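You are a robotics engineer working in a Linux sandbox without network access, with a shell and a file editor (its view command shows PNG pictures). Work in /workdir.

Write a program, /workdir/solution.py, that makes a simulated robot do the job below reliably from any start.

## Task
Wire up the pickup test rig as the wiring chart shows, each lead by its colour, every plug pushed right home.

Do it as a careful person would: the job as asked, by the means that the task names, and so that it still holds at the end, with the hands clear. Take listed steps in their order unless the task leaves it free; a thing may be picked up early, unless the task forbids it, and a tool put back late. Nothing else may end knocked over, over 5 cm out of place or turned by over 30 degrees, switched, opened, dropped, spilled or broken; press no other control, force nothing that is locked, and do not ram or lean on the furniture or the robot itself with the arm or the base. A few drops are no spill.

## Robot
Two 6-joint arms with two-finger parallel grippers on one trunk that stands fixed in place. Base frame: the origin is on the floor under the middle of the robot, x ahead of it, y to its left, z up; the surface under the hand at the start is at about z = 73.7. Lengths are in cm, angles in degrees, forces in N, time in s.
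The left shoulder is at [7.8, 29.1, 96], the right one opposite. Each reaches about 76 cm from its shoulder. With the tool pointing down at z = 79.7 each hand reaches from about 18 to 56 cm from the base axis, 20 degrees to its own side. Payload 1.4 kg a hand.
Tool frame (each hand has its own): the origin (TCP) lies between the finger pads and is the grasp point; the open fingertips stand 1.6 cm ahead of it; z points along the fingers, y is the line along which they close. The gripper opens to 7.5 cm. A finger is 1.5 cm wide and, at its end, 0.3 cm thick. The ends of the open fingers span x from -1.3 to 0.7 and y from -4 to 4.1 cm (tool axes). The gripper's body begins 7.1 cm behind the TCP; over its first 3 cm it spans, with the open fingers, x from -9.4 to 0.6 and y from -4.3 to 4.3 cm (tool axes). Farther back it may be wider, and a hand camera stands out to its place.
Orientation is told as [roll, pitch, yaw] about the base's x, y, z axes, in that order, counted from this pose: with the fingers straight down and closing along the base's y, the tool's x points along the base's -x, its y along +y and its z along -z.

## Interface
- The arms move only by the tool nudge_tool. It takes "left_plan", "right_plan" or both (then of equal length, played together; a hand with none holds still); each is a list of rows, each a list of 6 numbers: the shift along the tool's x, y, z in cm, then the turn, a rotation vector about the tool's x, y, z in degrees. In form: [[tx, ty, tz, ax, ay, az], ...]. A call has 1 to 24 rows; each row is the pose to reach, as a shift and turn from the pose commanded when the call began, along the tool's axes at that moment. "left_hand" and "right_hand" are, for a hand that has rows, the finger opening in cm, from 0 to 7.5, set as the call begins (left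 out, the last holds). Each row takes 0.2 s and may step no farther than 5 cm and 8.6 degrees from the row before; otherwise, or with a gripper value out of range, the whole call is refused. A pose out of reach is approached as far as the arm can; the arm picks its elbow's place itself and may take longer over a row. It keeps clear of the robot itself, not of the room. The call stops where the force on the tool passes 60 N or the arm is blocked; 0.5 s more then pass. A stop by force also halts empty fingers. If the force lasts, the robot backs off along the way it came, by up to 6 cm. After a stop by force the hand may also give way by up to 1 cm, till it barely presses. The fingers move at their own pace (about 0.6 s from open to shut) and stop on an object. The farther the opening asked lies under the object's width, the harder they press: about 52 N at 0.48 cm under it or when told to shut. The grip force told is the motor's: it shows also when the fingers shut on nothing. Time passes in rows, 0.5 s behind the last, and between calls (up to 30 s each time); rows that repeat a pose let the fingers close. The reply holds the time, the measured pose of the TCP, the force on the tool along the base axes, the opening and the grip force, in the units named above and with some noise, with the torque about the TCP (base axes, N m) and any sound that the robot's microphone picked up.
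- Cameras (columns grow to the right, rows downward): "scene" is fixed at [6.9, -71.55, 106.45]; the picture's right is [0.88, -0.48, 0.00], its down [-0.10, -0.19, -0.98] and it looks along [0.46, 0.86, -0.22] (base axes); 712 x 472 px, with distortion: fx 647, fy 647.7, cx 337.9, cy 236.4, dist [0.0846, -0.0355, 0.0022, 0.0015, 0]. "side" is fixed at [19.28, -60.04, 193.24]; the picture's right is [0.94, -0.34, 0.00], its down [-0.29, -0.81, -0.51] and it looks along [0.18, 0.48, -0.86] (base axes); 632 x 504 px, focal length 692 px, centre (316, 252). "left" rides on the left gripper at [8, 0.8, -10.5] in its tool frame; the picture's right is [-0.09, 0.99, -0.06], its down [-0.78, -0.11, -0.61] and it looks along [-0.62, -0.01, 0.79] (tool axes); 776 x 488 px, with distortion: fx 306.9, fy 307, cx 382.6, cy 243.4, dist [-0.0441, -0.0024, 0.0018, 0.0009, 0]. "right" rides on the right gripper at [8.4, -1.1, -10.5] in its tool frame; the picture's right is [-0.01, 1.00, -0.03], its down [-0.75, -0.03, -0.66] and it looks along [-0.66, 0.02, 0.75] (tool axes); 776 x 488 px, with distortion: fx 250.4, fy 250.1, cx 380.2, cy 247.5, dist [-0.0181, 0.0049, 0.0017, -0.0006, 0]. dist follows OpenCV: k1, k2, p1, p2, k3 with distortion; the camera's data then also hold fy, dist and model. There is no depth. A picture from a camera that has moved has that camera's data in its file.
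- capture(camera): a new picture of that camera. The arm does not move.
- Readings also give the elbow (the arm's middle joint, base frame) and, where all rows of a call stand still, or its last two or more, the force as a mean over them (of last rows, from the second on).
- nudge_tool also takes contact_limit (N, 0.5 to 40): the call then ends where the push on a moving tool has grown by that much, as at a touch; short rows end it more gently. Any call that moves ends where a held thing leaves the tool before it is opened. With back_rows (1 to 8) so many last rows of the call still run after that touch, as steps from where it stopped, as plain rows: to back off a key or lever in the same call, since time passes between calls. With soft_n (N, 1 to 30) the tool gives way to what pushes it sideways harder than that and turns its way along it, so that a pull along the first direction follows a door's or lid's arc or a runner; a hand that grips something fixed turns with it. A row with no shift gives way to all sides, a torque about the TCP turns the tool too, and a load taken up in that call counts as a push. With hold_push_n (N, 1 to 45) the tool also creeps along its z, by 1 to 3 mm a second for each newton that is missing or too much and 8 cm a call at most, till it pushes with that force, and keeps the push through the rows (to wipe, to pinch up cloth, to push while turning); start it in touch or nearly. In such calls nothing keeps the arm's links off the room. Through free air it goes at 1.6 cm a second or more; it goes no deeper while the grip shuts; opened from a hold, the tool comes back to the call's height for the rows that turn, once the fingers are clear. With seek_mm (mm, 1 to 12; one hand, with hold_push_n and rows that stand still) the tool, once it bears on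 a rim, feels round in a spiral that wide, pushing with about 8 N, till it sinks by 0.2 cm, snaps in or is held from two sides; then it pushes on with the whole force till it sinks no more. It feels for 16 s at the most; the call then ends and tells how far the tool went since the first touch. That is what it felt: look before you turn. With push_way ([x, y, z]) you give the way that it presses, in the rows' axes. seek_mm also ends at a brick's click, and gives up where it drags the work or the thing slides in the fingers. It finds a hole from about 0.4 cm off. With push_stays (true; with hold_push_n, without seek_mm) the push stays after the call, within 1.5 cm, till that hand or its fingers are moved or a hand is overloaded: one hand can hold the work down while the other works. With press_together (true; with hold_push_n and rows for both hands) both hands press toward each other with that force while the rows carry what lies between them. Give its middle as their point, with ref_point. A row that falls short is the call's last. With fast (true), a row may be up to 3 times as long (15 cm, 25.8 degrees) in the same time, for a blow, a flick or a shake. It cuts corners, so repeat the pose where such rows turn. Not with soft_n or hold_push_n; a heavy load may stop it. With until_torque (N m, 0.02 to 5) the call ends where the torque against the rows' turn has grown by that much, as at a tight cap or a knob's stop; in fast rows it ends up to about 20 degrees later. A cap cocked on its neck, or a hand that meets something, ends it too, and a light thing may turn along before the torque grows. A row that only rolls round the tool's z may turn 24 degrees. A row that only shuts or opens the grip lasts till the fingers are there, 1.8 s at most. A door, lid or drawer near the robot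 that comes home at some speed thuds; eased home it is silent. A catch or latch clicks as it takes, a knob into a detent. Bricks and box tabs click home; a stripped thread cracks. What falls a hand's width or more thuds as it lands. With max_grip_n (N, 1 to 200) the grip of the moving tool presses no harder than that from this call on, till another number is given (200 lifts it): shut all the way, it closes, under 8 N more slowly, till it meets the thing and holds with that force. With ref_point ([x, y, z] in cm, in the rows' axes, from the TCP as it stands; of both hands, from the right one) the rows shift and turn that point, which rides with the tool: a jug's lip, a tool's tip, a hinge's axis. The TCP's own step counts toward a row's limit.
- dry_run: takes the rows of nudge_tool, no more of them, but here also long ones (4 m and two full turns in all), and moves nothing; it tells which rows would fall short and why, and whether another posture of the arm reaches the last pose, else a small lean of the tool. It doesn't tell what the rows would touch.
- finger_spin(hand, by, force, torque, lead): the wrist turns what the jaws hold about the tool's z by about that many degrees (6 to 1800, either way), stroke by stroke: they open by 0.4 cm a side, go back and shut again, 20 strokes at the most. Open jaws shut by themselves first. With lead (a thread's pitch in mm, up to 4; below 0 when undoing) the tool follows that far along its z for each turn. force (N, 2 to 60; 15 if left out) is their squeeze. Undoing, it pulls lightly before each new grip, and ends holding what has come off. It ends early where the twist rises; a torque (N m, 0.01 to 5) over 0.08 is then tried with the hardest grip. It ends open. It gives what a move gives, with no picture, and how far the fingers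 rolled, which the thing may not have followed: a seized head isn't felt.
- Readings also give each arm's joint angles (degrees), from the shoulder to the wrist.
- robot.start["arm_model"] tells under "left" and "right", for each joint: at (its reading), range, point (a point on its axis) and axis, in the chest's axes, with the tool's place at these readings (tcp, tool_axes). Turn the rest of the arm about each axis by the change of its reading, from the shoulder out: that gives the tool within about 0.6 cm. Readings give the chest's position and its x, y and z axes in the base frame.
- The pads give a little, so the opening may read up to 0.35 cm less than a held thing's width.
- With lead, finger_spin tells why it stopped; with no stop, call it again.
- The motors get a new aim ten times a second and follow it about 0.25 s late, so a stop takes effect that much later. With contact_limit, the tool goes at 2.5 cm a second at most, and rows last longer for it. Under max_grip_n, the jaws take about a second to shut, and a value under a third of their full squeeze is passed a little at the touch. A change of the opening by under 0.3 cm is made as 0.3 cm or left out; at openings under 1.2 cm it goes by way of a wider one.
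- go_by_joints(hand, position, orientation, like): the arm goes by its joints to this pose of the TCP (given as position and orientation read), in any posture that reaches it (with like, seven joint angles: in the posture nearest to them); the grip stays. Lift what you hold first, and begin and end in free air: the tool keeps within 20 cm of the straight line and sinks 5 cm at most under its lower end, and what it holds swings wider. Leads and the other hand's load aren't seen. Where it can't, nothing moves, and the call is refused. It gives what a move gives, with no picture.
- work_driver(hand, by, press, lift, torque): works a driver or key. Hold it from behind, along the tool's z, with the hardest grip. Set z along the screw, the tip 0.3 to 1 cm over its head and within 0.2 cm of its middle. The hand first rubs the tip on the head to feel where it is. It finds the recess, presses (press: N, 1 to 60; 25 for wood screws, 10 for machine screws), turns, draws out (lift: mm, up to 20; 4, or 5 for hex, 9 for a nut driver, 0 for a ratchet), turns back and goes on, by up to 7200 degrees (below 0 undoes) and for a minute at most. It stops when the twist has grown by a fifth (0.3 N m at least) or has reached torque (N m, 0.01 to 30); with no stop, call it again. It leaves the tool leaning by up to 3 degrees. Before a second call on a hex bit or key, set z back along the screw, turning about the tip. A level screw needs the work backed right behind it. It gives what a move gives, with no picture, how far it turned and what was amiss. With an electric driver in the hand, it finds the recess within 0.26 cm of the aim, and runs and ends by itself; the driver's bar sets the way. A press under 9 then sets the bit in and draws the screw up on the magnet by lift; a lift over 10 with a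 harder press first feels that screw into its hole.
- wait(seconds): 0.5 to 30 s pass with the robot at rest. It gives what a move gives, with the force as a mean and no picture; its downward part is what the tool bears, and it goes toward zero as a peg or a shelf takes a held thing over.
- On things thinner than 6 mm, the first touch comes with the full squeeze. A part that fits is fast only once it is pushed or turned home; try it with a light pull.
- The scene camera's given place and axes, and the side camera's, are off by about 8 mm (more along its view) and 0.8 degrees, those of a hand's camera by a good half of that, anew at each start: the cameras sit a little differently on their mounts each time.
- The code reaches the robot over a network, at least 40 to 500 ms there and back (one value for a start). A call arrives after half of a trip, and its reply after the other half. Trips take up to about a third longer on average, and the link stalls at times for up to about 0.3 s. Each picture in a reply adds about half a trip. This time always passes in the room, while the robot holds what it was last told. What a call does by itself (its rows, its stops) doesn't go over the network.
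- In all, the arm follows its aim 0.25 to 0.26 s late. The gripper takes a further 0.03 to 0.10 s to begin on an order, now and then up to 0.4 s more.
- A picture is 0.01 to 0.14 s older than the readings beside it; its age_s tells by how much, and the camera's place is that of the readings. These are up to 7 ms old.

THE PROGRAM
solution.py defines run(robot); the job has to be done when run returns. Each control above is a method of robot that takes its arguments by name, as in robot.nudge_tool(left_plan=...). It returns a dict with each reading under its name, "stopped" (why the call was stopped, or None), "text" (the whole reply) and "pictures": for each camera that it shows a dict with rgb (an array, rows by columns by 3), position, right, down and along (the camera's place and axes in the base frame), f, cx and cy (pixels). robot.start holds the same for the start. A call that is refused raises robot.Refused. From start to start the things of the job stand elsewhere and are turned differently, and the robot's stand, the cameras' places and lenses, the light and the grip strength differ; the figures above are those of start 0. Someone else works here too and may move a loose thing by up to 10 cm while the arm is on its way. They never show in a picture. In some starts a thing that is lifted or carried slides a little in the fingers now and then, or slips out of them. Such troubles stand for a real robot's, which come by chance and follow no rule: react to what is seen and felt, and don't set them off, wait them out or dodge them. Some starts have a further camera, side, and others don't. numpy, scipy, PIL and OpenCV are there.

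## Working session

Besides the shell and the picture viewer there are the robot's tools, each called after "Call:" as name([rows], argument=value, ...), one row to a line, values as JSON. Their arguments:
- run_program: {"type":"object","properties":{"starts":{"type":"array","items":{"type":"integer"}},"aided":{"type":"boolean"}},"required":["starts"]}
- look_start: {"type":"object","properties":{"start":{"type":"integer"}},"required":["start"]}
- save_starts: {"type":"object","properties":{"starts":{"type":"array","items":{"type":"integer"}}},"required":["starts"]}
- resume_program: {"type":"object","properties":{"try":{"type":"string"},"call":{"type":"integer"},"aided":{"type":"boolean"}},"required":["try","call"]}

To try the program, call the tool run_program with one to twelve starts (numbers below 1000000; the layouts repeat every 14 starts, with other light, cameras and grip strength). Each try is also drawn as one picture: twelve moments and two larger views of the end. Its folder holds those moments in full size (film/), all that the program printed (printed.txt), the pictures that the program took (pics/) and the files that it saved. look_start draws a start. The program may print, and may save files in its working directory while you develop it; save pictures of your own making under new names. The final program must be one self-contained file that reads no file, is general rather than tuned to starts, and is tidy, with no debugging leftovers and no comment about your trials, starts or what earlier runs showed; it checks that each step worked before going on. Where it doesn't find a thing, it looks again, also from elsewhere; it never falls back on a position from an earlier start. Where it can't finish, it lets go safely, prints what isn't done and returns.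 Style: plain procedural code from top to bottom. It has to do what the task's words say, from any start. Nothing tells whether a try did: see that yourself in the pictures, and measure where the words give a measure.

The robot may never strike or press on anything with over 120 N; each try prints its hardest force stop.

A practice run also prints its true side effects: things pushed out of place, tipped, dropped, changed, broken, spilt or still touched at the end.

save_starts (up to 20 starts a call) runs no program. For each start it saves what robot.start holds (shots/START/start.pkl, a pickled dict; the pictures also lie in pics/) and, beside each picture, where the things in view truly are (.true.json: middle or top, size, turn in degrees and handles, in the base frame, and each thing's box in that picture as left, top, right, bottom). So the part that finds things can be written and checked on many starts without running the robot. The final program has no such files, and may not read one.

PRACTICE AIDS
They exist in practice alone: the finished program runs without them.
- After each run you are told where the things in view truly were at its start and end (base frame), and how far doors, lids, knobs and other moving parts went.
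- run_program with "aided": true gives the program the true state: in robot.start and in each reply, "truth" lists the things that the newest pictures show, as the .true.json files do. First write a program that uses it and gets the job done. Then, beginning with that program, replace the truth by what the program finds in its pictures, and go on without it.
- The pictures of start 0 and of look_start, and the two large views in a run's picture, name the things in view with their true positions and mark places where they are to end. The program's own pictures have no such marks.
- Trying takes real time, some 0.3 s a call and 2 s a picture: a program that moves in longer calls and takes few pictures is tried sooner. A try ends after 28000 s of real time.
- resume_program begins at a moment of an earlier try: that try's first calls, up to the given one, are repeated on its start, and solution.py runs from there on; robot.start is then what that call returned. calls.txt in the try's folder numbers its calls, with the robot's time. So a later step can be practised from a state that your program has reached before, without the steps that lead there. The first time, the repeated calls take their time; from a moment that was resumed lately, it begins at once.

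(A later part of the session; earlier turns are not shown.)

View /workdir/view/a.png

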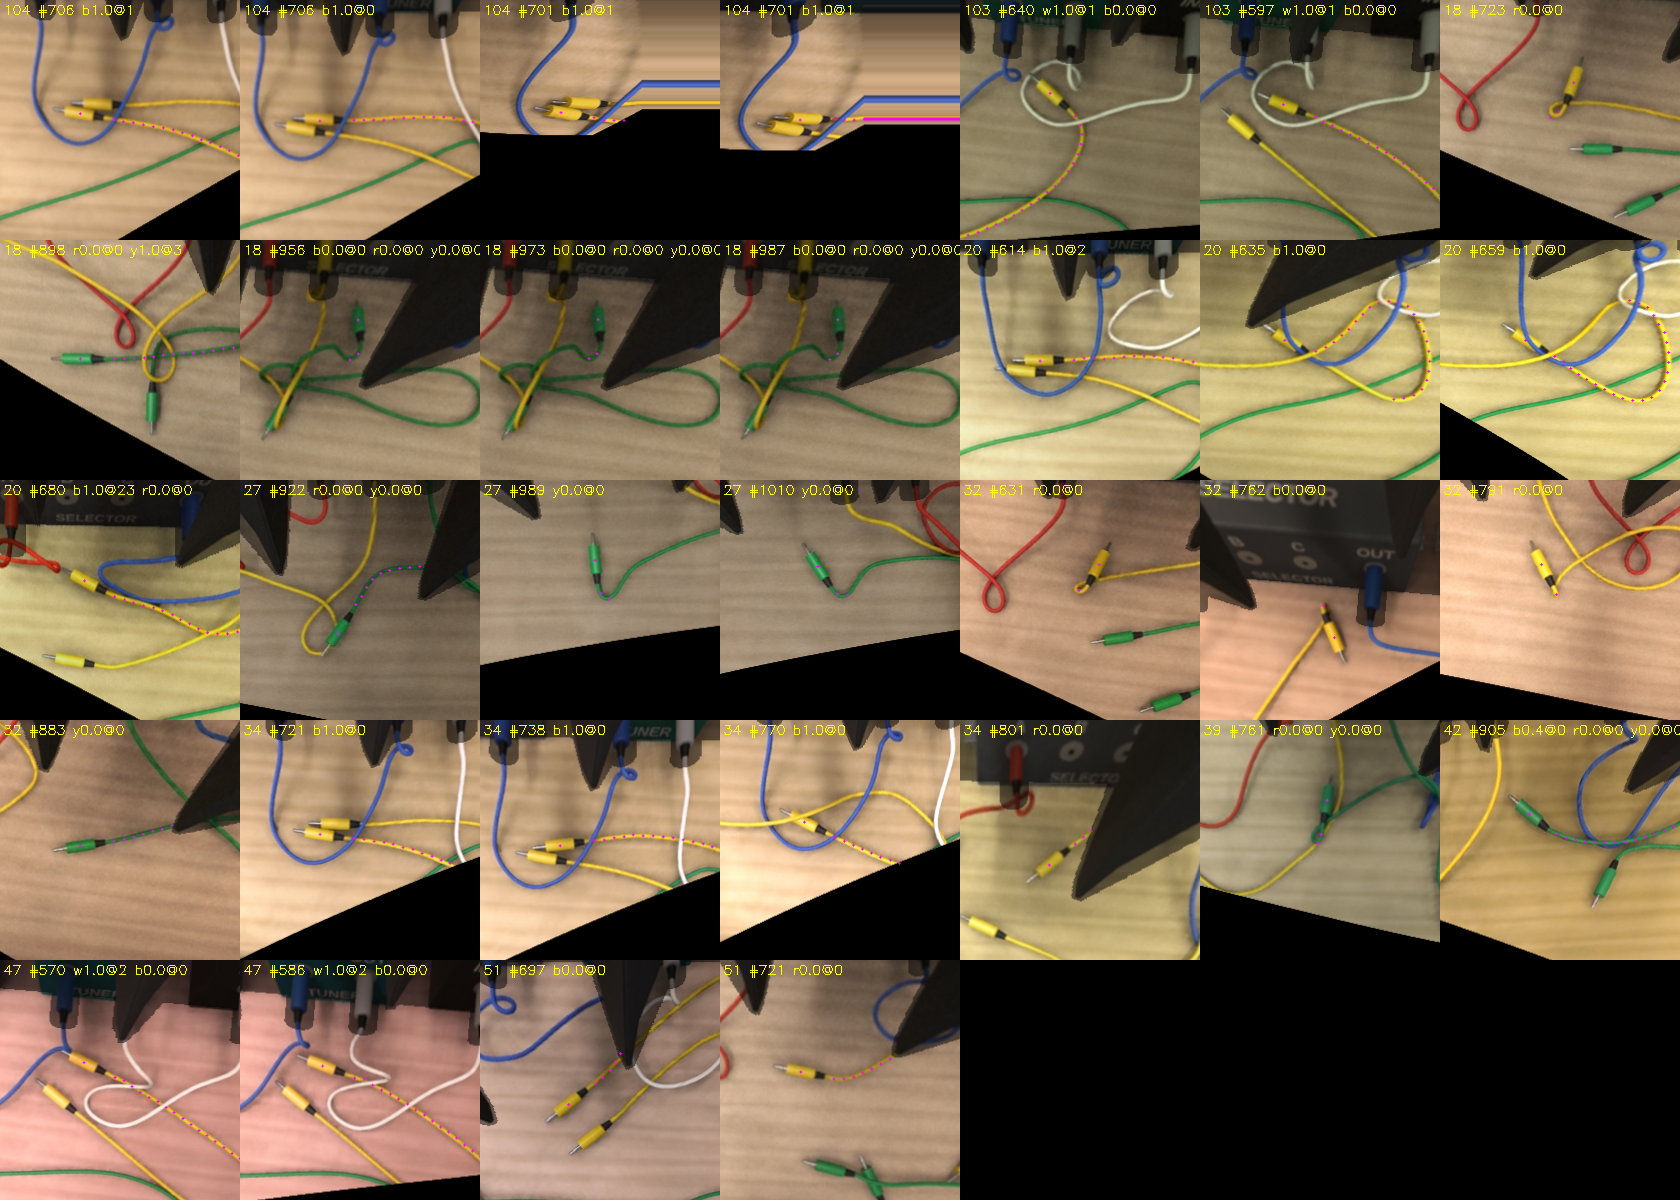

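```bash
cd /workdir && ls && wc -l src/*.py && cat /tmp/t.py | head -80
```

```text
exp
pics
runs
shots
solution.py
src
start0
tools
view
  255 src/10_motion.py
   88 src/20_camera.py
  182 src/30_rig.py
  183 src/40_plugs.py
  292 src/50_travel.py
  281 src/60_grasp.py
   48 src/65_held.py
  347 src/70_insert.py
 1676 total
exec(open('/workdir/tools/lib.py').read())
D=pickle.load(open('/tmp/plans.pkl','rb'));ims=[];lab=[];N=[]
def view_of(*a,**k): N.append(1)
for run,ns in (('029_start103',(597,640)),('029_start104',(706,805,833))):
    rig=state(run)
    for n,f in fpics(run):
        if n in ns:
            v=fview(rig,f);D=[dict(run=run,i=n,rig=rig,view=v,plug=p) for p in find_plugs(flatten(v,rig),'yellow')]+D
for d in D:
    rig=d['rig'];flat=flatten(d['view'],rig);p=dict(d['plug'],flat=flat);k=pinned_length(rig,p)
    if k:
        rig['clutter']=np.full(MAP_SIZE,.1,np.float32);note_bench(rig,flat)
        ends=next(e for c,*e in WIRING if c==p['colour'])
        if d['i']==640: rig['plugged']['B']='yellow'
        _p=print;print=lambda *a:0
        st=next_steps(rig,[p],[e for e in ends if e not in rig['plugged']],next((e for e in ends if e in rig['plugged']),None),0);print=_p
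        if d['i']==640: del rig['plugged']['B']
        s=st[0];print(d['run'],d['i'],p['colour'],p['place'][:2].round(),round(k,1),s['key'],round(s['cost']),s['at'].get('behind'),s['at']['place'][:2].round(),'->',s['spot']['place'][:2].round(),s['spot'].get('rest',np.zeros(2))[:2].round());rig['clutter']=None
    if (d['run'][-2:],d['i']) in (('18',723),('18',956),('27',989),('32',631),('32',762),('32',791),('39',761),('20',635),('04',805),('04',833),('03',640),('18',898)):
        pcs=follow_cord(rig,p);im=flat['rgb'].copy();im[~flat['seen']]//=2
        for q in pcs: cv2.circle(im,tuple(cells_of(flat,q['place']).round().astype(int).tolist()),2,(255,0,255),-1)
        ims.append(cv2.getRectSubPix(im,(240,240),tuple(map(float,cells_of(flat,along_plug(p,-4)))))[::-1,::-1]);lab.append('%s #%d '%(d['run'][9:],d['i']))
print(len(N));show(ims,6,240,240,lab)
```

```bash
cd /workdir && cat src/60_grasp.py
```

```text
# ---------------------------------------------------------------- taking hold of plugs

def make_grip(colour, kind, tilt, reverse=0, roll=0):
    """A grip of one of three kinds: on a plug to "insert" it or to "shift" it, or on its cord to "drag" it."""
    radius = CORD_RADIUS if kind == "drag" else PLUGS[colour]["radius"]
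    return {"kind": kind, "tilt": tilt, "reversed": reverse, "roll": roll, "radius": radius, "aside": 0.0,
            "along": PLUGS[colour]["hold"] if kind == "insert" else 0.0, "opening": 2 * radius + 1.4}


def grip_pose(rig, plug, grip, height=0.0):
    """Tool pose for a grip on a lying plug, the fingertips drawn back from the bench by a height."""
    yaw, roll = plug["yaw"] + np.pi * grip["reversed"], np.radians(grip["roll"])
    place = along_plug(plug, grip["along"]) + heading(plug["yaw"] + np.pi / 2) * grip["aside"]
    place[2] = rig["bench"] + grip["opening"] / 2 * abs(np.sin(roll))
    toe = TOE * [np.clip(grip["tilt"] / 15, -1, 1), 0, 1]
    return hand_pose(place + spin(heading(yaw) * roll) @ UP * height, yaw, grip["tilt"], toe, grip["roll"])


def grip_possible(rig, arm, plug, grip, spare=3):
    return (reachable(rig, arm, grip_pose(rig, plug, grip), grip["opening"], spare, spare / 8)
            and reachable(rig, arm, grip_pose(rig, plug, grip, HOVER), LOOK_OPENING, spare, spare / 8))


def fit_fingers(plug, grip):
    """Ways for the fingers to go down beside a plug or a piece of cord, those with least in their way first."""
    flat, shape, radius = plug["flat"], PLUGS[plug["colour"]], grip["radius"]
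    aside, along = np.meshgrid(np.arange(-3, 3.01, CELL), np.arange(-4, 5.01, CELL))
    axis = heading(plug["yaw"])
    cells = cells_of(flat, plug["place"] + along[..., None] * axis + aside[..., None] * np.cross(UP, axis))
    sights, origin = unit(sample(flat["sights"], cells) + 1e-9), plug["place"] - flat["eye"]
    itself = cover(sights, origin, axis, -shape["half"] - 0.2, shape["half"] + 0.2, radius + 0.2, 0.05)
    itself += cover(sights, origin, axis, -9, shape["half"] + shape["pin"] + 0.2, 0.5, 0.05)
    others = sample(sum(flat["maps"][colour] for colour in PLUGS) * flat["seen"], cells)
    others = ramp(others, 0.4, 0.8) * (itself == 0) * CELL ** 2
    across = others[(np.abs(aside) < radius + 0.5) & (along > -shape["half"] - 0.5)
                    & (along < shape["half"] + shape["pin"])].sum()
    choices = []
    for slide in np.linspace(-1.2, 1.2, 7) if grip["kind"] == "shift" else [0.0]:
        strip = others * (np.abs(along - grip["along"] - slide) < 1.0)
        sides = [min((strip[(side * aside > 0) & (side * aside < gap + 0.1)].sum()
                      + 0.3 * strip[np.abs(side * aside - gap - 0.3) < 0.2].sum()
                      + 0.1 * (radius + 0.7 - gap), gap)
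                     for gap in radius + np.array([0.7, 0.55, 0.4, 0.3])) for side in (1, -1)]
        (left_cost, left), (right_cost, right) = sides
        choices.append(dict(grip, along=grip["along"] + slide, aside=(left - right) / 2, opening=left + right,
                            crowding=left_cost + right_cost + across + 0.05 * abs(slide)))
    return sorted(choices, key=lambda choice: choice["crowding"])


def touch_down(rig, arm, plug, grip):
    """Lower the fingertips from just above a grip until the bench stops them."""
    def joints_at(height):
        return joints_for(arm, grip_pose(rig, plug, grip, height))

    if not move(arm, dither(joints_at(2.2)), grip["opening"]):
        return False
    descent = joints_at(0) - joints_at(2.2)
    lead = arm["aim"] - arm["joints"] + np.abs(DEAD_BAND) * np.clip(descent / np.radians(0.4), -1, 1)
    if not move(arm, [joints_at(height) + lead for height in np.linspace(1.8, 0.4, 5)], pressing=True):
        return False
    for depth in np.arange(0.1, 2.2, 0.5):
        before = true_pose(arm, arm["joints"])[2, 3]
        if not move(arm, [joints_at(-depth) + lead], stride=0.3, pressing=True):
            return False
        print("    down %.1f" % depth, true_pose(arm, arm["joints"])[:3, 3] - grip_pose(rig, plug, grip)[:3, 3], arm["force"])  #D
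        if arm["force"][2] > 12 or (depth > 0.5 and before - true_pose(arm, arm["joints"])[2, 3] < 0.22):
            return True
    return False


def holding(arm, grip):
    return arm["opening"] > 2 * grip["radius"] - 0.4


def let_go(arm, opening=0.0):
    arm["load"] = []
    set_fingers(arm, min(max(opening, arm["opening"] + 1.0), 7.5))
    rise(arm, HOVER)


def look_closer(rig, arm, plug, grip):
    """The plug as it is seen from just above a grip on it, or None where it is no longer there."""
    for _ in range(3):
        expected, flat = plug["place"], flatten(look(arm), rig, shaded=plug["colour"] == "white")
        seen = [other for other in scan(rig, flat, [plug["colour"]])
                if other["score"] > 0.2 and abs(wrap(other["yaw"] - plug["yaw"])) < 0.6]
        plug = min(seen, key=lambda other: np.linalg.norm(other["place"] - expected), default=None)
        if plug is None or np.linalg.norm(plug["place"] - expected) > 3:
            break
        if np.linalg.norm(plug["place"] - expected) < 1.2:
            return plug
        if not hover(rig, arm, plug, grip):
            break
    print("  lost at hover")  #D
    return None


def hover(rig, arm, plug, grip):
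    return travel(rig, arm, grip_pose(rig, plug, grip, HOVER), LOOK_OPENING)


def pick(rig, arm, plug, grip, slack):
    """From a hover, shut the fingers on a plug or cord, with at most slack cm of anything else between them.
    Gives the grip as it was made, or None."""
    plug = plug if grip["kind"] == "drag" else look_closer(rig, arm, plug, grip)
    grip = plug and next((fit for fit in fit_fingers(plug, grip) if grip_possible(rig, arm, plug, fit, 0.1)), None)
    if grip is None:
        return None
    DEBUG("grip", grip, plug, arm)  #D
    if touch_down(rig, arm, plug, grip) and set_fingers(arm, 0):
        print("  width", arm["opening"])  #D
        if holding(arm, grip) and arm["opening"] < 2 * grip["radius"] + slack:
            shape = PLUGS[plug["colour"]]
            tip = along_plug(plug, shape["half"] + shape["pin"])
            arm["load"] = [apply(np.linalg.inv(true_pose(arm, arm["joints"])), tip)]
            return dict(grip, aside=0.0, plug=plug)
    let_go(arm, grip["opening"])
    return None


def gather_slack(rig, arm):
    """Draw the held lead up and away from the rig, so that its slack comes clear of the finished leads."""
    pose = true_pose(arm, arm["aim"])
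    shift = [min(TRUNK_FRONT + 9 - pose[0, 3], 0), 0, rig["bench"] + 24 - pose[2, 3]]
    go_to(rig, arm, true_pose(arm, into_range(arm, joints_for(arm, shifted(pose, shift)), 6)))
    print("  gathered", arm["opening"], arm["force"])  #D


def set_down(rig, arm):
    """Lower the hand to the bench, straight down or as much nearer the robot as keeps it off the rig."""
    if arm["adrift"]:
        settle(arm)
    here = true_pose(arm, arm["aim"])
    lowest = min(apply(here, finger_corners(side, arm["opening"]))[:, 2].min() for side in (1, -1))
    for back in (0, 3, -3, 6):
        descent = line(arm, here, [-back, 0, rig["bench"] - 0.3 - lowest], 8)
        if all(in_range(arm, joints, 0) and clearance(rig, arm, joints, arm["opening"]) > -0.5 for joints in descent):
            move(arm, descent, stride=0.8, rows=8)
            return


def lay_down(rig, arm, spot, grip):
    """Carry what is held to a spot, set it on the bench and let go; short of the spot where the way is barred."""
    above = shifted(grip_pose(rig, spot, dict(grip, opening=arm["opening"])), UP * HOVER)
    far = spot["colour"] in LONG_LEADS and np.linalg.norm(spot["place"] - grip["plug"]["place"]) > 20
    if (far and grip["kind"] == "shift") or not travel(rig, arm, above):
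        if holding(arm, grip):
            gather_slack(rig, arm)
            travel(rig, arm, above)
    print("  carried", arm["opening"], arm["force"])  #D
    if holding(arm, grip):
        set_down(rig, arm)
    let_go(arm)


# ---------------------------------------------------------------- planning

def clutter_map(rig, width):
    return cv2.blur(rig["clutter"], (round(width / CELL),) * 2)


def map_value(field, places):
    return sample(field, np.atleast_2d((places[..., :2] - MAP_CORNER) / CELL)[..., ::-1])


def can_insert_from(rig, arm, plug, spare=3):
    """Whether a lying plug can be taken in the tilted grip, in which the camera skims the bench."""
    grip = make_grip(plug["colour"], "insert", PLUG_TILT)
    camera = (grip_pose(rig, plug, grip) @ arm["mount"])[:3, 3]
    return map_value(rig["bulky"], camera)[0] < 0.5 and grip_possible(rig, arm, plug, grip, spare)


def resting_spots(rig, plug, socket, anchor):
    """Places and headings at which to lay a plug on its way to a socket, the best first."""
    shape, goal = PLUGS[plug["colour"]], socket_place(rig, socket, (-14, 0, 0))
    x, y, yaw = (values.ravel() for values in np.meshgrid(
        np.arange(23, 52, 1.5), np.arange(-45, 52, 1.5), np.radians(np.arange(-165, 181, 15))))
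    places, ways = np.stack([x, y, np.full_like(x, plug["place"][2])], -1), heading(yaw)
    body = places[:, None] + ways[:, None] * np.linspace(-shape["half"] - 2, shape["half"] + shape["pin"], 6)[:, None]
    cost = 150 * map_value(clutter_map(rig, 4), body).mean(1) + 40 * map_value(clutter_map(rig, 7), body).mean(1)
    cost += 0.3 * np.linalg.norm(places - goal, axis=1) + 1.5 * np.abs(yaw) + 1.5 * np.abs(wrap(yaw - plug["yaw"]))
    cost -= 0.6 * np.clip(((places - plug["place"]) * ways).sum(1), -8, 8)
    cost += sum(8.0 * (np.linalg.norm(places - step["goal"], axis=1) < 5) for step in rig["steps"][-3:])
    allowed = (outside(rig, body).max(1) < 0) & (apply(np.linalg.inv(rig["pose"]), body)[..., 0].max(1) < -7)
    allowed &= np.linalg.norm(places - plug["place"], axis=1) > 3
    if anchor:
        root = socket_place(rig, anchor, (-4, 0, 0))
        span = np.linalg.norm(socket_place(rig, anchor) - socket_place(rig, socket))
        tether = max(20, span + 5, np.linalg.norm(plug["place"] - root) - 8)
        allowed &= np.linalg.norm(body[:, 0] - root, axis=1) < tether
    order = [index for index in np.argsort(cost) if allowed[index]]
    return [{"colour": plug["colour"], "place": places[index], "yaw": yaw[index], "cost": cost[index], "score": 1}
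            for index in order]


def plain_grips(rig, arm, plug, kind):
    """For each way round, the most upright grip that an arm can make on something that lies on the bench."""
    for reverse in (0, 1):
        grips = (make_grip(plug["colour"], kind, tilt, reverse, roll)
                 for roll in ((0, 20, -20) if kind == "shift" else (0,)) for tilt in (0, 15, -15, 25, -28))
        grip = next((grip for grip in grips if grip_possible(rig, arm, plug, grip)), None)
        if grip:
            yield grip, 0.15 * abs(grip["tilt"]) + 0.5 * abs(grip["roll"]) + 30 * fit_fingers(plug, grip)[0]["crowding"]


def insert_steps(rig, plug, sockets):
    grip = make_grip(plug["colour"], "insert", PLUG_TILT)
    crowding = fit_fingers(plug, grip)[0]["crowding"]
    print("  room %.2f" % crowding)  #D
    for socket in sockets:
        arm = rig["faces"][socket]["arm"]
        if can_insert_from(rig, arm, plug):
            cost = 0.2 * np.linalg.norm(plug["place"] - socket_place(rig, socket))
            cost += 20 * crowding + 80 * ramp(crowding, 0.15, 0.3)
            yield {"cost": cost, "arm": arm, "grip": grip, "at": plug, "socket": socket}


def shift_steps(rig, plug, server, spots):
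    """Ways to lay a plug where the arm that serves its socket can take it better."""
    for arm in rig["arms"]:
        for grip, cost in plain_grips(rig, arm, plug, "shift"):
            step, cost = {"arm": arm, "grip": grip, "at": plug}, cost + 20 + 3 * (arm is not server)
            stopgap = True
            for spot in spots[:8000]:
                if "ready" not in spot:
                    spot["ready"] = can_insert_from(rig, server, spot, 12)
                if (spot["ready"] or stopgap) and grip_possible(rig, arm, spot, grip, 5):
                    if spot["ready"]:
                        yield dict(step, spot=spot, cost=cost + spot["cost"])
                        break
                    uprights = [dict(grip, tilt=0, roll=0, reversed=way) for way in (0, 1)]
                    if any(grip_possible(rig, server, spot, upright, 10) for upright in uprights):
                        yield dict(step, spot=spot, cost=cost + spot["cost"] + 30)
                        stopgap = False


def drag_steps(rig, plug, spots):
    """Ways to pull a plug into the open by its cord."""
    least = 7
    if not plug["score"]:
        least, spots = 13, [spot for spot in spots if spot["place"][0] > plug["place"][0] + 12]
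    backward = [spot for spot in spots if least < np.linalg.norm(plug["place"] - spot["place"]) < least + 7
                and unit(plug["place"] - spot["place"]) @ heading(spot["yaw"]) > 0.97]
    for piece in follow_cord(rig, plug)[1::2]:
        for arm in rig["arms"]:
            for grip, cost in plain_grips(rig, arm, piece, "drag"):
                ends = (dict(spot, place=along_plug(spot, -piece["behind"]), yaw=spot["yaw"] + turn, rest=spot["place"])
                        for turn in (0, 0.7, -0.7) for spot in backward)
                end = next((end for end in ends if grip_possible(rig, arm, end, grip, 6)), None)
                if end:
                    cost += 50 + piece["behind"] + end["cost"]
                    yield {"cost": cost, "arm": arm, "grip": grip, "at": piece, "spot": end}


def next_steps(rig, plugs, sockets, anchor, moves):
    """The possible next steps for a lead's loose ends, the best first. What has failed before counts as worse,
    and so do lifting a pinned end and stirring the lead while its other end lies at the bench's edge."""
    def ranked(plug, steps):
        nearest = min(other["place"][0] for other in plugs)
        risk = 70 * (1 - ramp(nearest - TRUNK_FRONT, 4.5, 7)) * (plug["place"][0] > nearest + 1)
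        pinned = pinned_length(rig, plug)
        if pinned: print("NOTE pinned %.0f" % pinned)  #D
        for step in steps:
            key = [step["grip"]["kind"], step["arm"]["name"], step["grip"]["reversed"]]
            failures = sum((past["key"][0] == key[0]) + (past["key"] == key) for past in earlier_steps(rig, plug))
            cost = step["cost"] + risk + 15 * failures + 12 * moves * ("spot" in step)
            cost += 100 * (step["at"].get("behind", 0) < pinned)
            yield dict(step, plug=plug, key=key, cost=cost)

    rig["bulky"] = cv2.dilate((clutter_map(rig, 3) > 0.75).astype(np.float32), np.ones((round(9 / CELL),) * 2))
    steps = [step for plug in plugs if plug["score"] for step in ranked(plug, insert_steps(rig, plug, sockets))]
    for plug in [] if any(step["cost"] < 20 for step in steps) else plugs:
        socket = min(sockets, key=lambda socket: np.linalg.norm(plug["place"] - socket_place(rig, socket)))
        spots = resting_spots(rig, plug, socket, anchor)
        if plug["score"]:
            steps += ranked(plug, shift_steps(rig, plug, rig["faces"][socket]["arm"], spots))
        if not any(step["cost"] < 50 + 12 * moves and "spot" in step for step in steps):
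            steps += ranked(plug, drag_steps(rig, plug, spots))
    return sorted(steps, key=lambda step: step["cost"])
```

```bash
cd /workdir && cat src/70_insert.py
```

```text
def pin_frame(arm, grip):
    """Pin frame of a plug just gripped, taking it to lie flat on the bench."""
    up = unit(true_pose(arm, arm["joints"])[2, :3] * [1, 0, 1])
    ahead = np.cross([0, 1, 0], up)
    tip = TOE + up * grip["radius"] + ahead * ((arm["load"][0] - TOE) @ ahead)
    return frame(np.array([ahead, [0, 1, 0], up]).T, tip)


def pin_pose(rig, socket, pin, shift):
    """Tool pose that holds the pin square to the rig, its tip at a shift from the socket's mouth."""
    return frame(rig["pose"][:3, :3], socket_place(rig, socket, shift)) @ np.linalg.inv(pin)


def pin_seen(rig, socket, pin, view):
    """Where the pin's tip is from the socket's mouth, by a picture.
    Where the picture doesn't tell, the joints do, less the error that they showed last."""
    arm, camera = view["arm"], locate_camera(rig, socket, view)
    if camera is not None:
        seen = camera @ np.linalg.inv(arm["mount"]) @ pin
        arm["error"] = (seen - np.linalg.inv(rig["pose"]) @ true_pose(arm, view["joints"]) @ pin)[:3, 3]
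    DEBUG("tip", rig, socket, pin_felt(rig, arm, socket, pin), view, pin, camera is None)  #D
    return pin_felt(rig, arm, socket, pin)


def pin_felt(rig, arm, socket, pin):
    """Where the pin's tip is from the socket's mouth, by the joints."""
    tip = (np.linalg.inv(rig["pose"]) @ true_pose(arm, arm["joints"]) @ pin)[:3, 3]
    return tip + arm["error"] - rig["sockets"][SOCKETS.index(socket)]


# ---------------------------------------------------------------- plugging in

def bend_per_newton(rig, arm, pose):
    """How far the soft joints give for each newton that they push squarely at the rig."""
    joints = joints_for(arm, pose)
    levers = np.array([true_pose(arm, joints + step)[:3, 3] - pose[:3, 3] for step in np.eye(6) * 1e-4]) / 1e-2
    return levers @ rig["pose"][:3, 0] / STIFFNESS


def strength(rig, arm, pose):
    """The hardest push at the rig that the joints can hold in a pose."""
    joints, bend = joints_for(arm, pose), bend_per_newton(rig, arm, pose)
    return max((force for force in range(MAX_PUSH + 1)
                if np.abs(bend).max() * force < MAX_BEND and in_range(arm, joints + bend * force, 1)), default=0)


def press(rig, arm, socket, pin, aim, depths, forces, count):
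    """Go from one depth and push to another, the aim running ahead of the hand by what the joints give."""
    poses = [pin_pose(rig, socket, pin, aim + [depth, 0, 0]) for depth in np.linspace(*depths, count + 1)]
    path = [joints_for(arm, pose) + bend_per_newton(rig, arm, pose) * force
            for pose, force in zip(poses, np.linspace(*forces, count + 1))]
    return move(arm, path[1:], pressing=True)


def show_poses(rig, arm, socket, pin):
    """Three poses that lead up to a socket, the plug dipped less in each."""
    for choices in (((0.6, 6.5), (0.45, 8.5), (0.3, 10.5)), ((0.3, 4), (0.15, 6), (0, 6.5)), ((0, STANDOFF + RUN_UP),)):
        poses = [pin_pose(rig, socket, pin @ frame(spin([0, -dip, 0]), np.zeros(3)), (-back, 0, 0))
                 for dip, back in choices]
        yield next((pose for pose in poses if in_range(arm, joints_for(arm, shifted(pose, UP * 2)), 1)), poses[-1])


def show_plug(rig, arm, socket, grip, pin):
    """Bring the held plug before a socket, seeing it against three backgrounds on the way. Gives the pictures."""
    views = []
    for pose in show_poses(rig, arm, socket, pin):
        arrived = move(arm, [joints_for(arm, pose)] * 2) if views else travel(rig, arm, pose)
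        if not (arrived and holding(arm, grip)):
            print("NOTE no show", len(views))  #D
            return None
        views.append(look(arm))
    return views


def line_up(rig, arm, socket, pin, target):
    """Bring the pin to just before the socket, always by the same run-up, so that friction repeats itself.
    Gives the shift that has to be added to the arm's aim here, or None."""
    aim = np.r_[0, target] - arm["error"]
    for attempt in range(5):
        start = pin_pose(rig, socket, pin, aim + [-STANDOFF - RUN_UP, 0, 0])
        if not move(arm, dither(joints_for(arm, start)) + line(arm, start, rig["pose"][:3, 0] * RUN_UP, 10)):
            return None
        miss = pin_seen(rig, socket, pin, look(arm)) - [-STANDOFF, *target]
        if attempt == 4 or np.linalg.norm(miss[1:]) < 0.06 + 0.02 * attempt:
            return aim - miss * [1, 0, 0]
        aim = aim - miss * (1 if attempt < 2 else 0.6)


def is_caught(rig, arm, socket, pin, place):
    """Whether a pin that was pushed at a socket is held from both sides."""
    sways = []
    for aside in (1.3, -1.3, 0):
        move(arm, [joints_for(arm, pin_pose(rig, socket, pin, place + [0, aside, 0]))], stride=0.5, pressing=True)
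        sways.append(pin_felt(rig, arm, socket, pin)[1])
    print("    sway %.2f" % np.ptp(sways))  #D
    return np.ptp(sways) < 1.1


def enter(rig, arm, socket, length, pin, aim):
    """Push the lined-up pin lightly at the socket. Where it doesn't go in, draw it back and give False."""
    limit = min(ENTRY_PUSH, strength(rig, arm, pin_pose(rig, socket, pin, aim)))
    depth, force, snaps = 0.5, 0.0, arm["snaps"]
    fine = press(rig, arm, socket, pin, aim, (-STANDOFF, depth), (0, 0), 9)
    while fine:
        reached = pin_felt(rig, arm, socket, pin)[0] - FLEX * force
        DEBUG("push", rig, socket, force, reached, pin_felt(rig, arm, socket, pin), arm)  #D
        if force >= limit or (force > 11 and reached < 0.25):
            press(rig, arm, socket, pin, aim, (depth, reached), (force, 0), 6)
            deep = reached > 0.4 * length
            if arm["snaps"] > snaps or (deep and is_caught(rig, arm, socket, pin, aim + [reached, 0, 0])):
                return True
            break
        further = np.clip(reached + 0.6, depth, length)
        harder = min(force + (1.5 if further > depth + 0.25 else 3.5), limit)
        fine = press(rig, arm, socket, pin, aim, (depth, further), (force, harder), 4)
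        depth, force = further, harder
    move(arm, line(arm, true_pose(arm, arm["aim"]), -rig["pose"][:3, 0] * 2.5, 6), pressing=True)
    print("    back", pin_felt(rig, arm, socket, pin))  #D
    if pin_felt(rig, arm, socket, pin)[0] < -0.4:
        return False
    move(arm, [arm["joints"]], pressing=True)
    return True


def insert(rig, arm, socket, grip):
    """Carry the plug just gripped to a socket and leave it standing in it, or else put it back where it lay."""
    colour, flat_pin = grip["plug"]["colour"], pin_frame(arm, grip)
    arm["error"] = np.zeros(3)
    DEBUG("held", colour)  #D
    for target in SEARCH_PATTERN:
        views = show_plug(rig, arm, socket, grip, flat_pin)
        if views is None:
            break
        pin = see_pin(views, colour, flat_pin)
        DEBUG("pin", rig, socket, views, flat_pin, pin)  #D
        for view in views[1:]:
            pin_seen(rig, socket, pin, view)
        aim = line_up(rig, arm, socket, pin, target)
        if aim is not None and holding(arm, grip) and enter(rig, arm, socket, PLUGS[colour]["pin"], pin, aim):
            arm["load"], rig["plugged"][socket] = [], colour
            set_fingers(arm, PASS_OPENING)
            move(arm, line(arm, true_pose(arm, arm["aim"]), UP * 4 - rig["pose"][:3, 0] * 1.5, 5))
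            return
    if holding(arm, grip):
        lay_down(rig, arm, grip["plug"], grip)
    arm["load"] = []


def plug_gap(rig, socket):
    """By how much the plug in a socket is seen to be short of home; None where three looks show no plug in it."""
    arm, colour, looked = rig["faces"][socket]["arm"], rig["plugged"][socket], False
    for *shift, tilt in ((-3.8, 0, 5, 20), (-3, 1, 5, 8), (-4.5, -1, 6, 25)):
        if travel(rig, arm, hand_pose(socket_place(rig, socket, shift), rig["yaw"], tilt, TOE), PASS_OPENING):
            view, looked = look(arm), True
            note_bench(rig, flatten(view, rig))
            gap = see_gap(rig, socket, view)
            DEBUG("gap", rig, socket, colour, gap, view)  #D
            if gap is not None:
                return gap
    return None if looked else rig["gaps"].get(socket, 0.3 * PLUGS[colour]["pin"])


def see_gap(rig, socket, view):
    """By how much a picture shows the plug in a socket to be short of home; None where it shows no plug there."""
    arm, colour = view["arm"], rig["plugged"][socket]
    shape, mouth = PLUGS[colour], rig["sockets"][SOCKETS.index(socket)]
    camera = locate_camera(rig, socket, view)
    camera = np.linalg.inv(rig["pose"]) @ camera_of(view) if camera is None else camera
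    y, x = np.meshgrid(np.arange(-1.6, 1.6, 0.06), np.arange(-9, 1.5, 0.06))
    grid = mouth + np.stack([x, y, 0 * x], -1)
    maps = colour_maps(sample(view["rgb"], project(arm, camera, grid)), arm["bench_colour"], shaded=True)
    own, dark = maps[colour], maps["dark"]
    sights, axis, fits = unit(grid - camera[:3, 3]), np.array([1.0, 0, 0]), []
    for gap in np.arange(-0.3, 0.8 * shape["pin"], 0.04):
        for aside in (-0.2, 0, 0.2):
            origin = mouth + [-gap - shape["half"], aside, 0] - camera[:3, 3]
            cord, boot, barrel, _ = draw_plug(sights, origin, axis, shape, 0.08)
            behind = cover(sights, origin, axis, -shape["half"] - BOOT_LENGTH, 0, shape["radius"], 0.08)
            behind *= np.maximum(1 - barrel - cord, 0)
            rear = barrel * (x < -gap - 2 * shape["half"] + 1.3)
            score = np.average(own - dark, weights=rear) - np.average(own, weights=behind)
            score += np.average(dark, weights=boot)
            fits.append((score, gap, np.average(own, weights=barrel)))
    score, gap, share = max(fits)
    view["score"] = (score, share)  #D
    return gap if score > 0.75 and share > 0.15 else None


def strong_holds(rig, arm, socket, depth):
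    """Pin frames for gripping a plug that stands in a socket, each with its hardest push, the best first.
    The flatter the hand lies behind the plug, and the more it leans aside, the less the wrist has to bear."""
    shape, holds = PLUGS[rig["plugged"][socket]], []
    held = np.array([shape["hold"] - shape["half"] - shape["pin"], 0, 0])
    for tilt in (45, 52, 57, 61):
        for roll in (0, 20, -20, 35, -35, 45, -45, 55, -55):
            pin = np.linalg.inv(hand_pose(held, 0, tilt, (0, 0, 0.5), roll))
            away = spin(np.radians([roll, 0, 0])) @ [-1.5, 0, 3.5]
            poses = [pin_pose(rig, socket, pin, shift)
                     for shift in (away + [depth, 0, 0], [depth, 0, 0], [shape["pin"], 0, 0])]
            stops = [joints_for(arm, pose) for pose in poses]
            if all(in_range(arm, joints, 1) and clearance(rig, arm, joints, PASS_OPENING, socket) > 0.3
                   for joints in stops):
                force = strength(rig, arm, poses[-1])
                holds.append({"pin": pin, "away": away, "force": force, "worth": force - 0.1 * abs(roll)})
                holds[-1]["tag"] = (tilt, roll, force)  #D
    return sorted(holds, key=lambda hold: -hold["worth"])


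def push_home(rig, socket, gap, choice):
    """Grip the plug that stands in a socket and push ever harder until it snaps home, rocking it if it is stiff."""
    arm, length = rig["faces"][socket]["arm"], PLUGS[rig["plugged"][socket]]["pin"]
    seat = np.array([length - gap, 0, 0])
    holds = strong_holds(rig, arm, socket, seat[0])
    hold = next((hold for hold in holds[choice:] + holds[:choice]
                 if travel(rig, arm, pin_pose(rig, socket, hold["pin"], seat + hold["away"]), PASS_OPENING)), None)
    if hold is None or not move(arm, dither(arm["aim"])):
        return
    print("  hold", hold["tag"])  #D
    pin, away = hold["pin"], hold["away"]
    arm["error"] = np.zeros(3)
    aim = seat + away - pin_seen(rig, socket, pin, look(arm))
    start = pin_pose(rig, socket, pin, aim + seat + away)
    if move(arm, line(arm, start, -rig["pose"][:3, :3] @ away, 7)) and set_fingers(arm, 0) and arm["opening"] > 0.6:
        snaps, force = arm["snaps"], 12
        DEBUG("push", rig, socket, 0, 0, pin_felt(rig, arm, socket, pin), arm)  #D
        fine = press(rig, arm, socket, pin, aim, (seat[0], length), (0, force), 5)
        limit = hold["force"]
        while fine and force < limit:
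            if arm["snaps"] > snaps:
                limit = min(limit, force + 3)
            harder = min(force + 3, limit)
            rocking = spin([force / 1.5, 0, 0]) @ UP * ((0 if choice else 20) < harder < limit - 6)
            fine, force = press(rig, arm, socket, pin, aim + rocking, (length, length), (force, harder), 2), harder
            DEBUG("push", rig, socket, force, 0, pin_felt(rig, arm, socket, pin), arm)  #D
        if fine:
            press(rig, arm, socket, pin, aim, (length, length), (force, 0), 8)
    set_fingers(arm, PASS_OPENING)
    move(arm, line(arm, true_pose(arm, arm["aim"]), rig["pose"][:3, :3] @ away, 5))


def secure(rig, socket, snaps):
    """See how a plug stands in its socket, and push it until it is heard and seen to be home."""
    arm = rig["faces"][socket]["arm"]
    for attempt in range(4):
        gap = rig["gaps"][socket] = plug_gap(rig, socket)
        if gap is None:
            colour, below = rig["plugged"].pop(socket), socket_place(rig, socket, (-6, 0, 0))
            rig["loose"].insert(0, {"colour": colour, "place": below, "yaw": 0, "score": 1})
            del rig["gaps"][socket]
            break
        if gap < (0.18 if arm["snaps"] > snaps or socket in rig["home"] else 0.02 if attempt else -1):
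            rig["home"].add(socket)
            return
        if attempt < 3:
            push_home(rig, socket, gap, 2 * attempt)
    rig["home"].discard(socket)


# ---------------------------------------------------------------- the job

def first_feasible(rig, steps):
    """Bring a hand over the first of the steps that it can get to, and give that step."""
    for step in steps[:5]:
        DEBUG("plan", step)  #D
        plug = step["plug"]
        rig["steps"].append({"colour": plug["colour"], "place": plug["place"], "key": step["key"],
                             "goal": step.get("spot", plug)["place"]})
        if hover(rig, step["arm"], step["at"], step["grip"]):
            return step
    return None


def take_step(rig, step):
    """Pick a lead up as planned, and shift it or plug it in. Tells whether it was picked up."""
    arm, plug = step["arm"], step["plug"]
    slack = 0.08 if "socket" in step or len(earlier_steps(rig, plug)) < 3 else 2
    grip = pick(rig, arm, step["at"], step["grip"], slack)
    if grip is None:
        return False
    snaps = arm["snaps"]
    if "spot" in step:
        lay_down(rig, arm, step["spot"], grip)
    else:
        insert(rig, arm, step["socket"], grip)
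    rig["loose"] = [other for other in rig["loose"] if other is not plug]
    if step.get("socket") in rig["plugged"]:
        secure(rig, step["socket"], snaps)
    else:
        place = step["spot"]["rest"] if grip["kind"] == "drag" else true_pose(arm, arm["joints"])[:3, 3]
        rig["loose"].insert(0, dict(plug, place=place))
    return True


def wire_lead(rig, colour, ends):
    """Look, plan and take one step at a time until both plugs of a lead are in."""
    moves, rig["steps"] = 0, []
    for _ in range(16):
        sockets = [socket for socket in ends if socket not in rig["plugged"]]
        if not sockets:
            return
        anchor = next((socket for socket in ends if socket in rig["plugged"]), None)
        DEBUG("step", rig, colour, _)  #D
        for turn in (0.0, 0.7):
            steps = next_steps(rig, search(rig, colour, len(sockets), turn), sockets, anchor, moves)
            if steps:
                break
            print("  no plan")  #D
        else:
            return
        step = first_feasible(rig, steps)
        if step and take_step(rig, step):
            moves = 0 if "socket" in step else moves + 1


def wire_rig(rig):
    """Wire the leads, the short ones first so that none is caught under a long one.
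    Then look every plug over, and go round again for what is amiss."""
    for _ in range(3):
        for colour, *ends in WIRING:
            if all(socket in rig["faces"] for socket in ends):
                wire_lead(rig, colour, ends)
        DEBUG("step", rig, "check", 0)  #D
        for socket in sorted(rig["plugged"], key=SOCKETS.index, reverse=True):
            secure(rig, socket, rig["faces"][socket]["arm"]["snaps"])
        if len(rig["home"]) == 2 * len(WIRING):
            return


def run(robot):
    left, right = make_arm(robot, "left"), make_arm(robot, "right")
    left["other"], right["other"] = right, left
    guess = np.array([50, 0, BENCH_GUESS + SOCKET_HEIGHT])
    rig = {"arms": [left, right], "pose": frame(np.eye(3), guess), "yaw": 0.0, "bench": BENCH_GUESS,
           "sockets": socket_places(SOCKET_GAPS), "fit": np.r_[guess, np.zeros(12)],
           "clutter": np.full(MAP_SIZE, 0.1, np.float32),
           "faces": {}, "loose": [], "steps": [], "plugged": {}, "gaps": {}, "home": set()}
    views = []
    if RESUME: rig = DEBUG("resume", robot)  #D
    if RESUME or all(survey(rig, arm, views) for arm in rig["arms"]):
        wire_rig(rig)
    for arm in rig["arms"]:
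        park(rig, arm)
    DEBUG("end", rig)  #D
    missing = [f"{colour} plug in {socket}" for colour, *ends in WIRING for socket in ends if socket not in rig["home"]]
    print("Not done: " + ", ".join(missing) if missing else "All ten plugs are home.")
```

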